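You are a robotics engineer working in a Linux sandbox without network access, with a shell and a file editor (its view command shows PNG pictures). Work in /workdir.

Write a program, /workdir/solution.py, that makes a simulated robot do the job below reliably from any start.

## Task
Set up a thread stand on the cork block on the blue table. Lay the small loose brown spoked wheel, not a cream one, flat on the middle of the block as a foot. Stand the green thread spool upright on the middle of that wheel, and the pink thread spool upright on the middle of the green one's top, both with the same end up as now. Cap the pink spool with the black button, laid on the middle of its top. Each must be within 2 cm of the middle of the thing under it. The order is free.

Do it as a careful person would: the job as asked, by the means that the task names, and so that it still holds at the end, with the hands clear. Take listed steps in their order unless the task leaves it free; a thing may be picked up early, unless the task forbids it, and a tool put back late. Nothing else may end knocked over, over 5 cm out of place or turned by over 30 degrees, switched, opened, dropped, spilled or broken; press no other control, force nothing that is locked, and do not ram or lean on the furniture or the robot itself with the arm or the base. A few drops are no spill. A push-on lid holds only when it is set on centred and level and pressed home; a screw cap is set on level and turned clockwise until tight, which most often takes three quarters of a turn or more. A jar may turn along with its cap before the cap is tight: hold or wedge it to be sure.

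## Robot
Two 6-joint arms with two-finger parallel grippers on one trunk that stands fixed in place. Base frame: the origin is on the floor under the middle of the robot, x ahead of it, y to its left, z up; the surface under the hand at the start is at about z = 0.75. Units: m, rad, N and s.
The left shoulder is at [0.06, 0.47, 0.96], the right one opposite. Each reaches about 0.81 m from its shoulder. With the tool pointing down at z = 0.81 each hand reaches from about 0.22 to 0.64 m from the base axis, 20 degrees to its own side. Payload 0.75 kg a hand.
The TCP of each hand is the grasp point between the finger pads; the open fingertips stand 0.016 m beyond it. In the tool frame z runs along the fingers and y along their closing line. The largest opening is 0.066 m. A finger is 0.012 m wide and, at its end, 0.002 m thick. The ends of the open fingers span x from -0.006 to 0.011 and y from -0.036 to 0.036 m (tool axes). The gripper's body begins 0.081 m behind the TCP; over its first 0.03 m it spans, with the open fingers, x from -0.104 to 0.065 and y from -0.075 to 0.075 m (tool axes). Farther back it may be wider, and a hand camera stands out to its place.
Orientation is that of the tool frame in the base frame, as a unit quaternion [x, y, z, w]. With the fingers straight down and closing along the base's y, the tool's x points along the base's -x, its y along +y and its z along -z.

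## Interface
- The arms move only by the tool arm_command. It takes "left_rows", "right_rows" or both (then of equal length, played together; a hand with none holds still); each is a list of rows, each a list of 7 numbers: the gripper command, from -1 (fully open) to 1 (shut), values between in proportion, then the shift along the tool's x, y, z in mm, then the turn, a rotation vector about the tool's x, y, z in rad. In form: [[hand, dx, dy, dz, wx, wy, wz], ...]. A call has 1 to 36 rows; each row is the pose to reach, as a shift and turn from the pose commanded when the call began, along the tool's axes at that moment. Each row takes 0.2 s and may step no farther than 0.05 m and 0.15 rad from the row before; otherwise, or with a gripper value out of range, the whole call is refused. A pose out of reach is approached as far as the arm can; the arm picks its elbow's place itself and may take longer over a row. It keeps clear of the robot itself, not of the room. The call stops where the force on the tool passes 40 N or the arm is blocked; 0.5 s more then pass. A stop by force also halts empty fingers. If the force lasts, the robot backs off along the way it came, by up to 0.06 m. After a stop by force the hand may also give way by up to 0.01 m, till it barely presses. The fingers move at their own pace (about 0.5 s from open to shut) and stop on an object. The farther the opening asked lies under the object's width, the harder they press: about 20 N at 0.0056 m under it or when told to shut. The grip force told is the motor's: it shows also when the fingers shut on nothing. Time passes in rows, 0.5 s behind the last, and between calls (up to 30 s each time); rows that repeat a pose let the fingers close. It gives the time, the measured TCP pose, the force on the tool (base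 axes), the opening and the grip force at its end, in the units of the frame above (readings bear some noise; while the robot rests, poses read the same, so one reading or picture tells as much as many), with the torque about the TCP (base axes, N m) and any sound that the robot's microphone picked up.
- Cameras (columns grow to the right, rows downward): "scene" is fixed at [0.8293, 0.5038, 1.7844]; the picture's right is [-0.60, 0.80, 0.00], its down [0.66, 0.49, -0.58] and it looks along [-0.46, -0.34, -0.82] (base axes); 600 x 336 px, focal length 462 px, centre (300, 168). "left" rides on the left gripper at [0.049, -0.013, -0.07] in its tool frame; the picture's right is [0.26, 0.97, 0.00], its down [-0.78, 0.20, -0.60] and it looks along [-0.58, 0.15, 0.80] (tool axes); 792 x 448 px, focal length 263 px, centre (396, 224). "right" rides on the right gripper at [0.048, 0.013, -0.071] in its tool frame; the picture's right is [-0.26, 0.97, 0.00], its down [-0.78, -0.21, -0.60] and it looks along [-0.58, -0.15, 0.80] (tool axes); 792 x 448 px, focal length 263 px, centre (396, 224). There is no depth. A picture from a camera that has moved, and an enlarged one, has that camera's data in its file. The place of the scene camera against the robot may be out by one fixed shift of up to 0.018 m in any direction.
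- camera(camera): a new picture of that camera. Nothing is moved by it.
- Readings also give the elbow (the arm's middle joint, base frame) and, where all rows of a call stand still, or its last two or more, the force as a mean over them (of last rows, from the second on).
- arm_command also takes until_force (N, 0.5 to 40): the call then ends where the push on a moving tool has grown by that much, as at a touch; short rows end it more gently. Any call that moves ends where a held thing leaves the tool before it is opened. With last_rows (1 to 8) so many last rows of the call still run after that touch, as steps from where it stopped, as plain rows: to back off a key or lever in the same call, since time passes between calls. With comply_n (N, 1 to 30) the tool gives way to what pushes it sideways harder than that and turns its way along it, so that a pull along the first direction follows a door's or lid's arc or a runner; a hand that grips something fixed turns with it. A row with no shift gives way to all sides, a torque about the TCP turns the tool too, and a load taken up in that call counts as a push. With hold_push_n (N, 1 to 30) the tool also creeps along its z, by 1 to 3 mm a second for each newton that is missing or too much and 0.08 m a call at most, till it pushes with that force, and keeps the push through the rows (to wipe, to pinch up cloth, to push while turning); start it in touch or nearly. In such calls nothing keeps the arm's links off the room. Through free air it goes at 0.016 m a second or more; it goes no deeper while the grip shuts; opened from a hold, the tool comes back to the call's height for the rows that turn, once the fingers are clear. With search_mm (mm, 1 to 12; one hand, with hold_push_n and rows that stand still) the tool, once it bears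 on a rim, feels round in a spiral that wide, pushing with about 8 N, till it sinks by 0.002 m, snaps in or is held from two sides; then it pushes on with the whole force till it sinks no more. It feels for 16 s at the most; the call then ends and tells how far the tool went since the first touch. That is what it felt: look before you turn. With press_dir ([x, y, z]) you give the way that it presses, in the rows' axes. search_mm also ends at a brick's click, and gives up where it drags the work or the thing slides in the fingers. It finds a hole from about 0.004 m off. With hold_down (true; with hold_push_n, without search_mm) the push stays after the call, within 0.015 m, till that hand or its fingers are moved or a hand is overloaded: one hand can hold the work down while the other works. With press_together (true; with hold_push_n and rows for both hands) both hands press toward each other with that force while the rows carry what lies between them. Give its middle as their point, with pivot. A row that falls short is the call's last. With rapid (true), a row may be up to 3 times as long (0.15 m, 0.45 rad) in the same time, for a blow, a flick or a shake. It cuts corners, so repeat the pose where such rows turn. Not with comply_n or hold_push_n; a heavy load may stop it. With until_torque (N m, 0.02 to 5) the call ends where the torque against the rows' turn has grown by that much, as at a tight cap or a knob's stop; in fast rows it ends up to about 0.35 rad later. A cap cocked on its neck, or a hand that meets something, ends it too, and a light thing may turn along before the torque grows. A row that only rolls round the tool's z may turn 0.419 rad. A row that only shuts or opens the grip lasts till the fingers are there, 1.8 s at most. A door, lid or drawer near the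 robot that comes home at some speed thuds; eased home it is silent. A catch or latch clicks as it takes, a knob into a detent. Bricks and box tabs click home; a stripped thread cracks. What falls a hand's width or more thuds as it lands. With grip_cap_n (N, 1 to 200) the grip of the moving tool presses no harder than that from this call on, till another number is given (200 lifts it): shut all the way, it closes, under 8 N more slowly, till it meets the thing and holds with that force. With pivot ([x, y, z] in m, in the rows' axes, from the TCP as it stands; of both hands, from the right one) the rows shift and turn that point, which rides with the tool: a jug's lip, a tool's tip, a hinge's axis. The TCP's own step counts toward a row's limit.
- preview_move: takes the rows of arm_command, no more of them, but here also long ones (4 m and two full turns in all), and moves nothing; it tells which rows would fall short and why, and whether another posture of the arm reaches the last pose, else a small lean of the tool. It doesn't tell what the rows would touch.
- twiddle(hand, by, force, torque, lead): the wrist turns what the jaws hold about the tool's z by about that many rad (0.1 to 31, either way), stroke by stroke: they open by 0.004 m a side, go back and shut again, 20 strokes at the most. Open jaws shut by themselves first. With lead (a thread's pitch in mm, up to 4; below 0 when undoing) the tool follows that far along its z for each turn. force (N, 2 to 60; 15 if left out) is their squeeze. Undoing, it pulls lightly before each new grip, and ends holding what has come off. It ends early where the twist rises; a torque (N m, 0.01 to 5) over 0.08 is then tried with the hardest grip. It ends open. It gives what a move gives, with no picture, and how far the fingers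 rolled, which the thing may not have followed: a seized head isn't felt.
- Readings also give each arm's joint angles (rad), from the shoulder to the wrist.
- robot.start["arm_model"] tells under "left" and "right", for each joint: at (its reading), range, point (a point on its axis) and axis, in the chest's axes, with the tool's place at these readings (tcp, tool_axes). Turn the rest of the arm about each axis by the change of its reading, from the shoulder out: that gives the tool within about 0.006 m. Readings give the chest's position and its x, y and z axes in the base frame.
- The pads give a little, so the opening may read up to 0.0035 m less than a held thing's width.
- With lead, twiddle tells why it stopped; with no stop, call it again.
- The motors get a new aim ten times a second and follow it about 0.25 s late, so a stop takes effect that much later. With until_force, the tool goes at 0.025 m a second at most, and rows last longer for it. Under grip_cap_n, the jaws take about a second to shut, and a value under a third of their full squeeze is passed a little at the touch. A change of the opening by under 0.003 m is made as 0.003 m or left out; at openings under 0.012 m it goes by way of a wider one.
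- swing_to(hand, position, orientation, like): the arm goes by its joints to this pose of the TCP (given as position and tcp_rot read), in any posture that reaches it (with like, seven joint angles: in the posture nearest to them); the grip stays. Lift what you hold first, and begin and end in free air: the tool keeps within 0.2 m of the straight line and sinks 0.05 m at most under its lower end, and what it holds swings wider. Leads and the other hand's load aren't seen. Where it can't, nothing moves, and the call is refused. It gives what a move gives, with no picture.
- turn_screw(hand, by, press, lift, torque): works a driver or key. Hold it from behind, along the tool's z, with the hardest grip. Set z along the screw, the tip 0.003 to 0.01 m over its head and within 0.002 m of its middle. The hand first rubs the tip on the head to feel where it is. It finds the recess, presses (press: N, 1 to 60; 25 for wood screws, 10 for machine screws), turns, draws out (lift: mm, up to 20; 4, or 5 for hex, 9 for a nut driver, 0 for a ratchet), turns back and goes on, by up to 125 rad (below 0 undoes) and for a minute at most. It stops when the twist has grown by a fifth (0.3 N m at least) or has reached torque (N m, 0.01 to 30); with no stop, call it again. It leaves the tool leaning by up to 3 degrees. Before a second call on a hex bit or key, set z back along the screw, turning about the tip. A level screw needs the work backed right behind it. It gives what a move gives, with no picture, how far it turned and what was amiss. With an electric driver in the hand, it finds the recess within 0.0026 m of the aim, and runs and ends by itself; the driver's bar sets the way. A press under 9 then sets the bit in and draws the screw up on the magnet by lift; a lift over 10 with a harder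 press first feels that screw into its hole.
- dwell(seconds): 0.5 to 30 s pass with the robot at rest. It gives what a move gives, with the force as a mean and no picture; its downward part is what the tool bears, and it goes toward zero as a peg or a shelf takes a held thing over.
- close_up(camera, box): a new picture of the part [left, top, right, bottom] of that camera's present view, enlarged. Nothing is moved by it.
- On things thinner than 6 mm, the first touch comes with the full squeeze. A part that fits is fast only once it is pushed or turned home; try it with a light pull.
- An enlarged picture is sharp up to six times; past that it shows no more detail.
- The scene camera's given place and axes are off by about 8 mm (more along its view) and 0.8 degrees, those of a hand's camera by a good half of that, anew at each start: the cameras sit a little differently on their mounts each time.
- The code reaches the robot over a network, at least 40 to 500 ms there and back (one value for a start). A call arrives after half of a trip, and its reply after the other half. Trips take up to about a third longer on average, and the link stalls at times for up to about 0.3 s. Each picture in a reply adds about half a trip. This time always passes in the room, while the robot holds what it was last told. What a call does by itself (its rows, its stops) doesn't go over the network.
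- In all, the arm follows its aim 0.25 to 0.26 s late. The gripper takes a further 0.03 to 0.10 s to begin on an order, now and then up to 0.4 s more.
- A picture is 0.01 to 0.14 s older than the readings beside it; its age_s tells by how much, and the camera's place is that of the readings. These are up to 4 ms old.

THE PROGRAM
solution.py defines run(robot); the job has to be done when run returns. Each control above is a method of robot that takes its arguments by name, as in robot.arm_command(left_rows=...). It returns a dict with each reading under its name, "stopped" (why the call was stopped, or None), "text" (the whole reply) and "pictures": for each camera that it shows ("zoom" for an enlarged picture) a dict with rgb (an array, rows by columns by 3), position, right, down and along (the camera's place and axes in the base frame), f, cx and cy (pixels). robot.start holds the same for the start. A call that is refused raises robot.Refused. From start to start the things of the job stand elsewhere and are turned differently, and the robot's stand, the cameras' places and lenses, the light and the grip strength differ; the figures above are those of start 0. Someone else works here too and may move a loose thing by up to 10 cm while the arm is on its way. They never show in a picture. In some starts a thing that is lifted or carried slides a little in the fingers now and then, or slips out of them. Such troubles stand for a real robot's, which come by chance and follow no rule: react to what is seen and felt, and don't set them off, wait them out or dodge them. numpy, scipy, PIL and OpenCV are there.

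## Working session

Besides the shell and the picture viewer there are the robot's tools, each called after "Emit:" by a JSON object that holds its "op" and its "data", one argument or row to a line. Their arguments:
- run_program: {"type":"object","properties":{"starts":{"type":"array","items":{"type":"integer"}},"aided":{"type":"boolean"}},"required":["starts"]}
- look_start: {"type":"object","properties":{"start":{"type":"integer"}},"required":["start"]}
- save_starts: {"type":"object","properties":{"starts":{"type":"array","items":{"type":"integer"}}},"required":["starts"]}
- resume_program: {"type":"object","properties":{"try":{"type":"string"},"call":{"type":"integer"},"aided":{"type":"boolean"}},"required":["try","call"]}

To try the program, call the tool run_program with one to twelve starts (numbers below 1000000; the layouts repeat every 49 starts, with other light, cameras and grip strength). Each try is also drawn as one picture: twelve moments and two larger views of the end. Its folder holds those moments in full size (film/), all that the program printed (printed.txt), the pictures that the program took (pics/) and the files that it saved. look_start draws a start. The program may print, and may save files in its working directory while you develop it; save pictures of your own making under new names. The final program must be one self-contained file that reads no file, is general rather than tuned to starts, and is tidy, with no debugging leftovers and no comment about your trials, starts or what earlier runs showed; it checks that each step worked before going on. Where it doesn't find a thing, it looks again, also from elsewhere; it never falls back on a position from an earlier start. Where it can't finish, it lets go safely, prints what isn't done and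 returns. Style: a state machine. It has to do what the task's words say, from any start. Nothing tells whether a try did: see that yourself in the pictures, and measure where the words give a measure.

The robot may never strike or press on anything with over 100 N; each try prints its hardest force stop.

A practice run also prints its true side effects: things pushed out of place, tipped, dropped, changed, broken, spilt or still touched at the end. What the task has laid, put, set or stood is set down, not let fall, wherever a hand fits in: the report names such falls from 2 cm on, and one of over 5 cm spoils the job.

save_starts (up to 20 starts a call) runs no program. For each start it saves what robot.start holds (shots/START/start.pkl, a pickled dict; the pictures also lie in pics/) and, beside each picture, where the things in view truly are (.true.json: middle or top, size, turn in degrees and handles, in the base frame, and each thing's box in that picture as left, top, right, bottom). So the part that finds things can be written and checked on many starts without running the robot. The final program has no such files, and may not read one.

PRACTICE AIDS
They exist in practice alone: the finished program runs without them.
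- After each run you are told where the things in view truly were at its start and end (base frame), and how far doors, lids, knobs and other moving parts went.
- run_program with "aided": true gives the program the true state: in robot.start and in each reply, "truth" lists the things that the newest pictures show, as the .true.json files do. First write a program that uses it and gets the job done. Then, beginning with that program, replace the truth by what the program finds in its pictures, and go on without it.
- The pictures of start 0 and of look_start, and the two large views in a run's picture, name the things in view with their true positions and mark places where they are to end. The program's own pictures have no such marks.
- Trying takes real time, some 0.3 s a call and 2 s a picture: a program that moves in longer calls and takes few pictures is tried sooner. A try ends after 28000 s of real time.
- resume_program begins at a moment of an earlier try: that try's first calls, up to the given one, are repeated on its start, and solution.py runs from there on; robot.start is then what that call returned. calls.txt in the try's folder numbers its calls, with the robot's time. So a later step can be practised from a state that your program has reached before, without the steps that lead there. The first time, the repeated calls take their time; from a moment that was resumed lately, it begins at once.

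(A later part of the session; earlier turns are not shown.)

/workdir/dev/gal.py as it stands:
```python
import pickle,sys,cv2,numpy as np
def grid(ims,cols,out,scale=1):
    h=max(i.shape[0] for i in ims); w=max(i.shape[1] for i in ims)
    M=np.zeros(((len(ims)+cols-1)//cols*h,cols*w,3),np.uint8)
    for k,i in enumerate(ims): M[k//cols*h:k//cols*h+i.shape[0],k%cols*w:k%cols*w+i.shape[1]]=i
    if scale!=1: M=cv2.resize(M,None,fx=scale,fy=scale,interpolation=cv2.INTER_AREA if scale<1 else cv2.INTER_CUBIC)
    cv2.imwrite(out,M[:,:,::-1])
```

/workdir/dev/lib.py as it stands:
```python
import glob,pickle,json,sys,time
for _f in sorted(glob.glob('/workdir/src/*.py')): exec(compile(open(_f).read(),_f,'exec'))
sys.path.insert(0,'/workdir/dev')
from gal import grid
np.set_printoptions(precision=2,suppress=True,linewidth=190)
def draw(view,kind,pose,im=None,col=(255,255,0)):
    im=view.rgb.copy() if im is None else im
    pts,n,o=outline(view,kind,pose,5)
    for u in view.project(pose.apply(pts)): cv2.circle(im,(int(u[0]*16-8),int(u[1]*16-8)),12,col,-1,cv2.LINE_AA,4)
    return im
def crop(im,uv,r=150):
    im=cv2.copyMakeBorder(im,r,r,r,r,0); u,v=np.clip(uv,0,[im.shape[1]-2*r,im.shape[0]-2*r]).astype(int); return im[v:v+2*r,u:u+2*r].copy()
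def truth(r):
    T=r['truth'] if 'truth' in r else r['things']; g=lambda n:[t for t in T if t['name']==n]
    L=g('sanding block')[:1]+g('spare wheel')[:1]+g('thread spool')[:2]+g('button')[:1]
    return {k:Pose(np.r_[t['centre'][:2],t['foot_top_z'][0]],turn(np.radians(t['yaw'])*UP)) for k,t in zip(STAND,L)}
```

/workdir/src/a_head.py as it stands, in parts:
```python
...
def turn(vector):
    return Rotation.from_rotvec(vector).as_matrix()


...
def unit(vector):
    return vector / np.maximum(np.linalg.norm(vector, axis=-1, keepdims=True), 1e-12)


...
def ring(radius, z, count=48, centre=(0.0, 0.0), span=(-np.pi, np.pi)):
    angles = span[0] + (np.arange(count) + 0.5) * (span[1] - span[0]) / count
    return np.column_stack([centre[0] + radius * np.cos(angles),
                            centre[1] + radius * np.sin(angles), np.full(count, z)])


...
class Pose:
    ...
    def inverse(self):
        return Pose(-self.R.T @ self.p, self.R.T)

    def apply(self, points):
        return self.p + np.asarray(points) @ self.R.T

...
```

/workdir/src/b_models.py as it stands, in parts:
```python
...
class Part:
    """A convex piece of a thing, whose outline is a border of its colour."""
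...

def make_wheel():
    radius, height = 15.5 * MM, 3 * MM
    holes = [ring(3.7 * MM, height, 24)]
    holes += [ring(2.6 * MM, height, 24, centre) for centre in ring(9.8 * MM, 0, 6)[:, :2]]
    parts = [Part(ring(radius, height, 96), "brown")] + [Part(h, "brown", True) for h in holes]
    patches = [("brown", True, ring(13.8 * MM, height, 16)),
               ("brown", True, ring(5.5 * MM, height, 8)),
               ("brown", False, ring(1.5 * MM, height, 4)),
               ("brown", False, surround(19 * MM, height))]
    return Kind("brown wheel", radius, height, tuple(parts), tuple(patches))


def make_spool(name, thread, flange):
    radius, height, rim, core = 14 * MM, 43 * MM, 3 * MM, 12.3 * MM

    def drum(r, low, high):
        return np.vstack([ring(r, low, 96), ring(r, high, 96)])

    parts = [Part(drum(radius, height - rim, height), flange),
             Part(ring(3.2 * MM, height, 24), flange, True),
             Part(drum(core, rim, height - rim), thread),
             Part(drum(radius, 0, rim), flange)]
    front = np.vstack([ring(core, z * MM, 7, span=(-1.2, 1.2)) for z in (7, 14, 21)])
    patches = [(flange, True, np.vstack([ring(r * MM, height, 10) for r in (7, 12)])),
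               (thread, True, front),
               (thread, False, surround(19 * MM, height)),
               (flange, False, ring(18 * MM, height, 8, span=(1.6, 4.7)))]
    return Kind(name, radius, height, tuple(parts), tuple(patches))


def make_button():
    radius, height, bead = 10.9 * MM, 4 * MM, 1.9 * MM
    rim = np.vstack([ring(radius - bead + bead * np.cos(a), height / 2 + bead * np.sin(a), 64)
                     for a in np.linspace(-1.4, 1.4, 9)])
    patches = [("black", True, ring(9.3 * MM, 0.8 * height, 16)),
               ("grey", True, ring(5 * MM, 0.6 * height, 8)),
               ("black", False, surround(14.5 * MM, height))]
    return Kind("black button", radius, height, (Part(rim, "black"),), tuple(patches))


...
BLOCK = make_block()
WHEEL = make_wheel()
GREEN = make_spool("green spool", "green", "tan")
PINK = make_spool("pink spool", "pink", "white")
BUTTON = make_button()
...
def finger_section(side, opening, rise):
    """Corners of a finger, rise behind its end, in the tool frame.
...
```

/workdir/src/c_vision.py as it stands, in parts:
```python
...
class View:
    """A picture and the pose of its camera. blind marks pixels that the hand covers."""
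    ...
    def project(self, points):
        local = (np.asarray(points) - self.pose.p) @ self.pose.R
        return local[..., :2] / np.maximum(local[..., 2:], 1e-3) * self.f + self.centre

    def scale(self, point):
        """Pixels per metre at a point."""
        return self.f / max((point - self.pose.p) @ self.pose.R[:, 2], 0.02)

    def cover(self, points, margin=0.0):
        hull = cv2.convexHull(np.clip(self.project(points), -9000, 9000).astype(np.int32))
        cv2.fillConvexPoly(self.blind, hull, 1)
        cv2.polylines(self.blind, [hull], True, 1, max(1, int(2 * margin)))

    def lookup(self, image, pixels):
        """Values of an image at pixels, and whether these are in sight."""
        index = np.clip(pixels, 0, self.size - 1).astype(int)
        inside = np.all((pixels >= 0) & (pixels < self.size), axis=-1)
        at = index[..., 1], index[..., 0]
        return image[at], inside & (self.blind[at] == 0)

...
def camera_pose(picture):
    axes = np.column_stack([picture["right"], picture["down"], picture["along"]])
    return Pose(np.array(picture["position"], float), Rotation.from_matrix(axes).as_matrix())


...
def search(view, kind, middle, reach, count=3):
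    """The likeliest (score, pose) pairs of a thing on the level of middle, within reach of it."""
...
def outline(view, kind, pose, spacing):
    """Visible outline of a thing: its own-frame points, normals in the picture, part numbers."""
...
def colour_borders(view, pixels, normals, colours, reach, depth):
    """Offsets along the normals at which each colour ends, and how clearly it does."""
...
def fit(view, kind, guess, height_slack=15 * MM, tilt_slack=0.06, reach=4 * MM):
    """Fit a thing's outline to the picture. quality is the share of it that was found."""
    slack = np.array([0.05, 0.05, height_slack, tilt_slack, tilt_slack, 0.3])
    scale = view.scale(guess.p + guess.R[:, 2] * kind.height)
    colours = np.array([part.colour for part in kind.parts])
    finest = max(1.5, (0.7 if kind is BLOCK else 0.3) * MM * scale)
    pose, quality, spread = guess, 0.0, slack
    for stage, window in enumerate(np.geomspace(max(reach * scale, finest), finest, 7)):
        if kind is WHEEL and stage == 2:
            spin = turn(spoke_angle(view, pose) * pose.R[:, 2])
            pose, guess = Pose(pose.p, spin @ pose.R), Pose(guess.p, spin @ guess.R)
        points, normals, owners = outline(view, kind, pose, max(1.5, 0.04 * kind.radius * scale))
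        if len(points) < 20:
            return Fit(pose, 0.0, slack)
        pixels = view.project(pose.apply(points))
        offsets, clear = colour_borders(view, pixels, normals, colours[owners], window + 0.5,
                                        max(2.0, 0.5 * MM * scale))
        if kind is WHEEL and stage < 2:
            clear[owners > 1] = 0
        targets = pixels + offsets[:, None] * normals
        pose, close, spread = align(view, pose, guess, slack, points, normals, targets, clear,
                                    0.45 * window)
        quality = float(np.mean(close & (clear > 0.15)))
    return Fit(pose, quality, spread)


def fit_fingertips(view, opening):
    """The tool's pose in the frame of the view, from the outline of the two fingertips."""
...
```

View /workdir/view/m0.png

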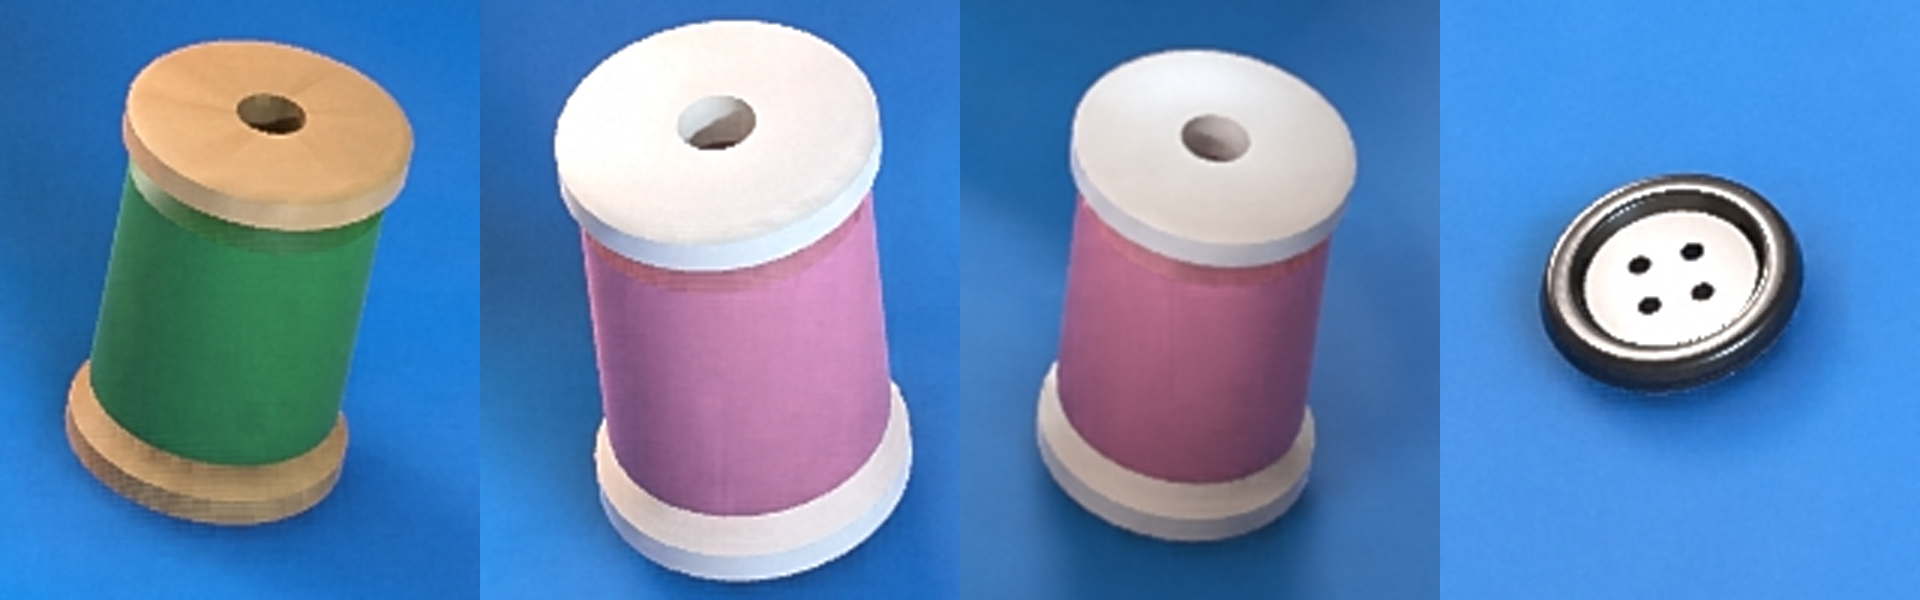

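```bash
cd /workdir; python3 - <<'E'
import re
s=open('src/b_models.py').read()
s=s.replace('''def make_wheel():
    radius, height = 15.5 * MM, 3 * MM
    holes = [ring(3.7 * MM, height, 24)]
    holes += [ring(2.6 * MM, height, 24, centre) for centre in ring(9.8 * MM, 0, 6)[:, :2]]''','''def make_wheel(radius=15.5 * MM, hub=3.7 * MM, hole=2.6 * MM, pitch=9.8 * MM):
    height = 3 * MM
    holes = [ring(hub, height, 24)]
    holes += [ring(hole, height, 24, centre) for centre in ring(pitch, 0, 6)[:, :2]]''')
s=s.replace('''def make_spool(name, thread, flange):
    radius, height, rim, core = 14 * MM, 43 * MM, 3 * MM, 12.3 * MM

    def drum(r, low, high):
        return np.vstack([ring(r, low, 96), ring(r, high, 96)])

    parts = [Part(drum(radius, height - rim, height), flange),
             Part(ring(3.2 * MM, height, 24), flange, True),
             Part(drum(core, rim, height - rim), thread),
             Part(drum(radius, 0, rim), flange)]''','''def make_spool(name, thread, flange, radius=14 * MM, height=43 * MM, bevel=0.5 * MM, rim=3 * MM,
               neck=5 * MM, core=12.3 * MM, bore=3.2 * MM):
    foot = np.vstack([ring(radius - bevel, 0, 96), ring(radius, bevel, 96), ring(radius, rim, 96)])
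    parts = [Part(foot * [1, 1, -1] + height * UP, flange),
             Part(ring(bore, height, 24), flange, True),
             Part(np.vstack([ring(core, neck, 96), ring(core, height - neck, 96)]), thread),
             Part(foot, flange)]''')
s=s.replace('''def make_button():
    radius, height, bead = 10.9 * MM, 4 * MM, 1.9 * MM
    rim = np.vstack([ring(radius - bead + bead * np.cos(a), height / 2 + bead * np.sin(a), 64)''','''def make_button(radius=10.75 * MM, bead=1.9 * MM, tall=1.9 * MM):
    height = 4 * MM
    rim = np.vstack([ring(radius - bead + bead * np.cos(a), height / 2 + tall * np.sin(a), 64)''')
open('src/b_models.py','w').write(s)
s=open('src/c_vision.py').read()
s=s.replace("max(2.0, 0.5 * MM * scale)","max(2.0, 0.9 * MM * scale)")
s=s.replace('''    def lookup(self''','''    def cover_fingers(self, tool, opening):
        for side in (-1, 1):
            shape = [finger_section(side, opening, rise) for rise in (0, 25 * MM, 60 * MM)]
            self.cover(tool.apply(np.vstack(shape)), 0.6 * MM * self.scale(tool.p))
            bulge = [finger_section(side, opening + grow, rise) * [1.4, 1, 1]
                     for grow in (0, 22 * MM) for rise in (34 * MM, 62 * MM)]
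            self.cover(tool.apply(np.vstack(bulge)))

    def lookup(self''')
open('src/c_vision.py','w').write(s)
E
cat >> dev/lib.py <<'E'
def mount_of(start,h):
    tool=Pose(np.array(start[h+'_position']),Rotation.from_quat(start[h+'_tcp_rot']).as_matrix())
    return tool.inverse()@camera_pose(start['pictures'][h])
def calib(start,h):
    m=mount_of(start,h); f=fit_fingertips(View(start['pictures'][h],m),start[h+'_opening'])
    return m,f.pose.inverse()@m,f.quality
def handview(p,cal,opening=0.066):
    tool=camera_pose(p)@cal[0].inverse(); v=View(p,tool@cal[1]); v.cover_fingers(tool,opening); v.tool=tool; return v
E
cat > dev/geo.py <<'E'
from lib import *
from scipy.optimize import least_squares
order=[WHEEL,GREEN,PINK,BUTTON,BLOCK]
def build(g):
    g=g*MM
    return [make_wheel(*g[:4]),make_spool('g','green','tan',*g[4:11]),make_spool('p','pink','white',*g[4:11]),make_button(*g[11:14])]
g=np.array([15.5,3.7,2.6,9.8,14,43,0.5,3,5,12.3,3.2,10.75,1.9,1.9]); g0=g.copy()
data=[]
for j,s in enumerate((1,3,12,21)):
    log=pickle.load(open(f'/workdir/runs/006_start{s}/log.pkl','rb')); T=truth(log[0][2]); i=0
    cal={h:calib(log[0][2],h) for h in ('left','right')}; print([c[2] for c in cal.values()])
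    for n,kw,r in log:
        if n=='close_up':
            p=r['pictures']['zoom']
            if kw['tag']=='scene': v=View(p,camera_pose(p)); k=i; i+=1; sc=j
            elif kw['tag'][0]=='look': v=handview(p,cal[kw['tag'][2]]); k=kw['tag'][1]; sc=-1
            else: continue
            if k==4: continue
            c=search(v,order[k],T[order[k]].p,0.035)
            if not c: continue
            f=fit(v,order[k],c[0][1],height_slack=0.012)
            if f.quality>0.55 and (s,k,sc)!=(21,1,3): data.append([v,k,sc,f.pose,T[order[k]].p])
print(len(data))
def dist(v,part,pose,t):
    px=v.project(pose.apply(part.points)); o=cv2.convexHull(px.astype(np.float32),returnPoints=False)[:,0]
    a=px[o]; n=unit((np.roll(a,-1,0)-a)@[[0,-1],[1,0]])
    return (t@n.T-(a*n).sum(1)).max(1)
for it,win in enumerate((5,3,2)):
    K=build(g); obs=[]
    for d in data:
        v,k,sc,pose,_=d; kind=K[k]; scale=v.scale(pose.p)
        if it: pose=d[3]=fit(v,kind,pose,height_slack=0.012,reach=1*MM).pose
        pts,nr,ow=outline(v,kind,pose,4); px=v.project(pose.apply(pts))
        off,cl=colour_borders(v,px,nr,np.array([p.colour for p in kind.parts])[ow],win,max(2,0.9*MM*scale))
        obs.append([(px+off[:,None]*nr)[(ow==q)&(cl>0.3)] for q in range(len(kind.parts))])
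    n=len(data)
    def res(x,parts=False):
        K=build(x[:14]); out=[]; cams=x[14:38].reshape(4,6); P=x[38:].reshape(n,6); pri=[]
        for d,o,y in zip(data,obs,P):
            v,k,sc,pose,tp=d
            if sc<0: ps=Pose(pose.p+y[:3]*MM,turn(y[3:]*0.01)@pose.R); pri.append(y*0.01)
            else:
                yaw=np.arctan2(pose.R[1,0],pose.R[0,0]); c=cams[sc]
                ps=Pose(tp+y[:3]*MM,turn(UP*(yaw+y[5]*0.01))); pri.append(y*[1.5,1.5,10,1,1,0.01])
                ps=Pose(v.pose.p+c[:3]*MM,turn(c[3:]*0.01))@Pose(ps.p-v.pose.p,ps.R)
            out.append([dist(v,p,ps,t) for p,t in zip(K[k].parts,o)])
        if parts: return out
        return np.concatenate([np.concatenate(o) for o in out]+pri+[cams.ravel()*0.01,(x[:14]-g0)*0.5])
    x=np.r_[g,np.zeros(24+6*n)] if it==0 else np.r_[x[:38],np.zeros(6*n)]
    from scipy.sparse import lil_matrix
    o=res(x,True); m=len(res(x)); S=lil_matrix((m,len(x))); a=0
    for i,q in enumerate(o):
        b=a+sum(map(len,q)); S[a:b,:38]=1; S[a:b,38+6*i:44+6*i]=1; a=b
    for i in range(n): S[a:a+6,38+6*i:44+6*i]=1; a+=6
    S[a:,:38]=1
    from scipy.optimize._numdiff import approx_derivative,group_columns
    gr=group_columns(S)
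    jac=lambda x:approx_derivative(res,x,method='2-point',abs_step=0.01,sparsity=(S,gr)).toarray()
    if it==0: x=least_squares(res,x,jac,max_nfev=6).x
    r=least_squares(res,x,jac,loss='cauchy',f_scale=win/4,max_nfev=12); x=r.x; g=x[:14]
    print(g,np.median(np.abs(r.fun)),np.percentile(np.abs(r.fun),90),flush=True)
print(x[14:38].reshape(4,6))
for d,o in zip(data,res(x,True)): print(d[1],d[2],[(round(float(np.median(q)),2),round(float(np.median(np.abs(q))),2)) for q in o[:4] if len(q)])
E
cd dev; time python3 geo.py
```

```text
[0.967391304347826, 0.967391304347826]
[0.8695652173913043, 0.9347826086956522]
[0.9782608695652174, 0.9891304347826086]
[0.967391304347826, 0.9347826086956522]
44
[15.3   3.92  2.71  9.66 14.06 43.58  3.96  1.19  7.89 12.68  3.39 10.51 18.33  5.32] 0.15318123618649793 0.6588026672912956
[15.3   3.93  2.71  9.66 14.06 43.58  3.94  1.15  7.96 12.66  3.4  10.52 18.31  5.46] 0.13451878174953436 0.501746553262457
[15.3   3.92  2.71  9.66 14.06 43.55  3.94  1.15  7.93 12.65  3.4  10.52 18.3   5.48] 0.13128750867966232 0.48189112805967577
[[ -1.27  13.8  -14.81   1.22   1.96   1.76]
 [ 13.18   3.67  -5.55   0.08   1.79  -0.57]
 [  1.97 -13.68 -18.07  -0.14   0.28   1.41]
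 [ -6.61 -12.91  -0.08   0.92  -0.06   1.91]]
0 0 [(-0.14, 0.23), (-0.03, 0.12), (-0.14, 0.21), (0.05, 0.24)]
2 0 [(-0.23, 0.27), (-0.35, 0.35), (0.36, 0.37), (-0.01, 0.22)]
3 0 [(-0.72, 1.35)]
0 -1 [(0.02, 0.07), (-0.13, 0.14), (-0.13, 0.13), (-0.19, 0.19)]
0 -1 [(0.0, 0.09), (-0.02, 0.07), (-0.04, 0.06), (-0.05, 0.08)]
1 -1 [(-0.01, 0.09), (-0.28, 0.28), (0.22, 0.23)]
1 -1 [(-0.03, 0.12), (-0.26, 0.26), (0.27, 0.35)]
2 -1 [(0.0, 0.12), (-0.19, 0.2), (-0.18, 0.26), (0.12, 0.14)]
2 -1 [(-0.03, 0.11), (-0.06, 0.11), (-0.07, 0.22), (0.13, 0.15)]
3 -1 [(0.03, 0.31)]
3 -1 [(-0.05, 0.44)]
0 1 [(0.08, 0.12), (0.12, 0.14), (0.13, 0.13), (0.17, 0.18)]
1 1 [(-0.09, 0.12), (0.06, 0.13), (-0.11, 0.17)]
2 1 [(-0.1, 0.25), (-0.16, 0.33), (-0.02, 0.16), (-0.29, 0.29)]
3 1 [(0.62, 0.76)]
0 -1 [(-0.0, 0.07), (-0.02, 0.05), (-0.11, 0.11), (-0.1, 0.12)]
0 -1 [(-0.04, 0.07), (0.05, 0.08), (0.01, 0.07), (0.01, 0.1)]
1 -1 [(-0.03, 0.11), (-0.16, 0.16), (-0.12, 0.14), (0.08, 0.2)]
1 -1 [(-0.01, 0.12), (-0.03, 0.03), (-0.17, 0.17), (0.09, 0.22)]
2 -1 [(-0.02, 0.1), (-0.05, 0.1), (0.0, 0.12), (0.02, 0.28)]
2 -1 [(-0.03, 0.1), (0.06, 0.15), (-0.01, 0.16), (0.07, 0.14)]
3 -1 [(-0.01, 0.11)]
3 -1 [(-0.02, 0.15)]
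0 2 [(-0.02, 0.1), (-0.04, 0.06), (-0.15, 0.18), (-0.16, 0.16)]
1 2 [(-0.03, 0.27), (-0.27, 0.27), (-3.22, 3.22)]
2 2 [(0.05, 0.14), (-0.22, 0.22), (0.31, 0.39), (0.15, 0.17)]
3 2 [(-0.3, 2.83)]
0 -1 [(-0.01, 0.08), (-0.02, 0.05), (-0.03, 0.1), (0.01, 0.08)]
0 -1 [(-0.03, 0.07), (0.03, 0.09), (0.06, 0.06), (0.06, 0.08)]
1 -1 [(-0.02, 0.1), (0.02, 0.13), (0.01, 0.15)]
1 -1 [(-0.03, 0.18), (0.72, 0.72), (0.12, 0.43)]
2 -1 [(-0.01, 0.09), (0.06, 0.07), (0.05, 0.12), (-0.0, 0.16)]
2 -1 [(-0.04, 0.12), (0.13, 0.14), (0.02, 0.16), (0.02, 0.09)]
3 -1 [(-0.01, 0.23)]
3 -1 [(-0.04, 0.19)]
0 3 [(-0.08, 0.12), (-0.17, 0.17), (-0.07, 0.21), (-0.07, 0.37)]
2 3 [(0.07, 0.15), (0.02, 0.05), (-0.01, 0.2), (-0.16, 0.28)]
3 3 [(0.34, 0.49)]
0 -1 [(-0.02, 0.07), (-0.04, 0.07), (-0.09, 0.1), (-0.07, 0.08)]
0 -1 [(-0.04, 0.08), (0.07, 0.12), (-0.01, 0.06), (0.01, 0.1)]
1 -1 [(-0.01, 0.09), (0.11, 0.12), (-0.07, 0.29)]
1 -1 [(-0.02, 0.19), (0.09, 0.21), (0.0, 0.23)]
3 -1 [(0.0, 0.12)]
3 -1 [(-0.04, 0.11)]
real	1m12.218s
user	1m18.234s
sys	0m4.717s
```

```bash
cd /workdir && ls && ls src dev runs && wc -l src/* && cat src/a_head.py src/b_models.py
```

```text
dev
pics
runs
shots
solution.py
src
start0
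view
dev:
colstat.py
exp2.py
exp3.py
explib.py
fg.npy
fing.py
fing2.py
gal.py
geo.py
kin.py
lib.py
mont.py
pnp0.py
summ.py
t1.py

runs:
002_start1
004_start0
005_start10
005_start18
005_start59
006_start1
006_start12
006_start21
006_start3

src:
a_head.py
b_models.py
c_vision.py
   70 src/a_head.py
  114 src/b_models.py
  294 src/c_vision.py
  478 total
"""Build a thread stand on the cork block: wheel, green spool, pink spool, black button.

The scene camera gives a rough map. Every grip and every set-down is then steered by the
hand's own camera, which fits a solid model to the outline of the thing and relates it to
the fingertips seen in the same picture. Units are m and rad, in the base frame.
"""
from dataclasses import dataclass, field, replace
from enum import Enum, auto
from functools import cached_property

import cv2
import numpy as np
from scipy.spatial.transform import Rotation

MM = 0.001
UP = np.array([0.0, 0.0, 1.0])
TABLE_Z = 0.75


# ----------------------------------------------------------------------------- geometry

def turn(vector):
    return Rotation.from_rotvec(vector).as_matrix()


def turn_of(matrix):
    return Rotation.from_matrix(matrix).as_rotvec()


def unit(vector):
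    return vector / np.maximum(np.linalg.norm(vector, axis=-1, keepdims=True), 1e-12)


def turn_onto(a, b):
    """The smallest rotation that takes the unit vector a to the unit vector b."""
    axis = np.cross(a, b)
    return turn(unit(axis) * np.arctan2(np.linalg.norm(axis), a @ b))


def flat_distance(a, b):
    return float(np.linalg.norm(np.asarray(a)[:2] - np.asarray(b)[:2]))


def ring(radius, z, count=48, centre=(0.0, 0.0), span=(-np.pi, np.pi)):
    angles = span[0] + (np.arange(count) + 0.5) * (span[1] - span[0]) / count
    return np.column_stack([centre[0] + radius * np.cos(angles),
                            centre[1] + radius * np.sin(angles), np.full(count, z)])


@dataclass(frozen=True, eq=False)
class Pose:
    p: np.ndarray
    R: np.ndarray = field(default_factory=lambda: np.eye(3))

    def __matmul__(self, other):
        return Pose(self.p + self.R @ other.p, self.R @ other.R)

    def inverse(self):
        return Pose(-self.R.T @ self.p, self.R.T)

    def apply(self, points):
        return self.p + np.asarray(points) @ self.R.T

    def shifted(self, shift):
        return Pose(self.p + shift, self.R)

    @property
    def tilt(self):
        return float(np.arccos(np.clip(self.R[2, 2], -1, 1)))


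# ----------------------------------------------------------------------------- the things

@dataclass(frozen=True, eq=False)
class Part:
    """A convex piece of a thing, whose outline is a border of its colour."""
    points: np.ndarray
    colour: str
    hole: bool = False


@dataclass(frozen=True, eq=False)
class Kind:
    """A solid model, with its origin in the middle of its underside.

    parts run from the top down. patches are (colour, wanted, points) with x toward the
    camera for round things; they say which colours to expect on and around the thing.
    """
    name: str
    radius: float
    height: float
    parts: tuple
    patches: tuple


def surround(radius, height, count=16):
    """Points just outside the outline of a cylinder that is seen from +x and above."""
    points = ring(radius, 0.0, count)
    points[:, 2] = height * np.clip(0.5 - 1.5 * points[:, 0] / radius, 0, 1)
    return points


def make_wheel(radius=15.5 * MM, hub=3.7 * MM, hole=2.6 * MM, pitch=9.8 * MM):
    height = 3 * MM
    holes = [ring(hub, height, 24)]
    holes += [ring(hole, height, 24, centre) for centre in ring(pitch, 0, 6)[:, :2]]
    parts = [Part(ring(radius, height, 96), "brown")] + [Part(h, "brown", True) for h in holes]
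    patches = [("brown", True, ring(13.8 * MM, height, 16)),
               ("brown", True, ring(5.5 * MM, height, 8)),
               ("brown", False, ring(1.5 * MM, height, 4)),
               ("brown", False, surround(19 * MM, height))]
    return Kind("brown wheel", radius, height, tuple(parts), tuple(patches))


def make_spool(name, thread, flange, radius=14 * MM, height=43 * MM, bevel=0.5 * MM, rim=3 * MM,
               neck=5 * MM, core=12.3 * MM, bore=3.2 * MM):
    foot = np.vstack([ring(radius - bevel, 0, 96), ring(radius, bevel, 96), ring(radius, rim, 96)])
    parts = [Part(foot * [1, 1, -1] + height * UP, flange),
             Part(ring(bore, height, 24), flange, True),
             Part(np.vstack([ring(core, neck, 96), ring(core, height - neck, 96)]), thread),
             Part(foot, flange)]
    front = np.vstack([ring(core, z * MM, 7, span=(-1.2, 1.2)) for z in (7, 14, 21)])
    patches = [(flange, True, np.vstack([ring(r * MM, height, 10) for r in (7, 12)])),
               (thread, True, front),
               (thread, False, surround(19 * MM, height)),
               (flange, False, ring(18 * MM, height, 8, span=(1.6, 4.7)))]
    return Kind(name, radius, height, tuple(parts), tuple(patches))


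def make_button(radius=10.75 * MM, bead=1.9 * MM, tall=1.9 * MM):
    height = 4 * MM
    rim = np.vstack([ring(radius - bead + bead * np.cos(a), height / 2 + tall * np.sin(a), 64)
                     for a in np.linspace(-1.4, 1.4, 9)])
    patches = [("black", True, ring(9.3 * MM, 0.8 * height, 16)),
               ("grey", True, ring(5 * MM, 0.6 * height, 8)),
               ("black", False, surround(14.5 * MM, height))]
    return Kind("black button", radius, height, (Part(rim, "black"),), tuple(patches))


BLOCK_HALF = np.array([55.0, 31.0]) * MM


def make_block():
    height, bead = 30 * MM, 3 * MM
    ball = np.vstack([ring(bead * np.cos(a), bead * np.sin(a), 12)
                      for a in np.linspace(-1.5, 1.5, 7)])
    corners = [np.array([i * (BLOCK_HALF[0] - bead), j * (BLOCK_HALF[1] - bead), z])
               for i in (-1, 1) for j in (-1, 1) for z in (bead, height - bead)]
    top = np.array([[x, y, height] for x in np.linspace(-49, 49, 7) * MM
                    for y in np.linspace(-25, 25, 4) * MM])
    x, y = BLOCK_HALF + 7 * MM
    border = [[u, s * y] for u in np.linspace(-x, x, 6) for s in (-1, 1)]
    border += [[s * x, v] for v in np.linspace(-y, y, 5)[1:-1] for s in (-1, 1)]
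    around = np.array([[u, v, z] for u, v in border for z in (0, height)])
    patches = [("tan", True, top), ("speckled", True, top), ("tan", False, around)]
    parts = (Part(np.vstack([c + ball for c in corners]), "tan"),)
    return Kind("cork block", float(np.linalg.norm(BLOCK_HALF)), height, parts, tuple(patches))


BLOCK = make_block()
WHEEL = make_wheel()
GREEN = make_spool("green spool", "green", "tan")
PINK = make_spool("pink spool", "pink", "white")
BUTTON = make_button()
STAND = (BLOCK, WHEEL, GREEN, PINK, BUTTON)

TIP_Z = 16 * MM
TIP_X = 3.8 * MM
TIP_HALF_WIDTH = 5 * MM
FULL_OPENING = 66 * MM


def finger_section(side, opening, rise):
    """Corners of a finger, rise behind its end, in the tool frame.

    In order: outer and inner corner on the camera's side, inner and outer one on the far side.
    """
    inner = opening / 2 + 0.093 * rise
    outer = opening / 2 + 1.55 * MM + 0.46 * rise
    near = TIP_X + TIP_HALF_WIDTH + 0.19 * rise
    far = TIP_X - TIP_HALF_WIDTH - 0.35 * rise
    corners = [(near, outer), (near, inner), (far, inner), (far, outer)]
    return np.array([[x, side * y, TIP_Z - rise] for x, y in corners])
```

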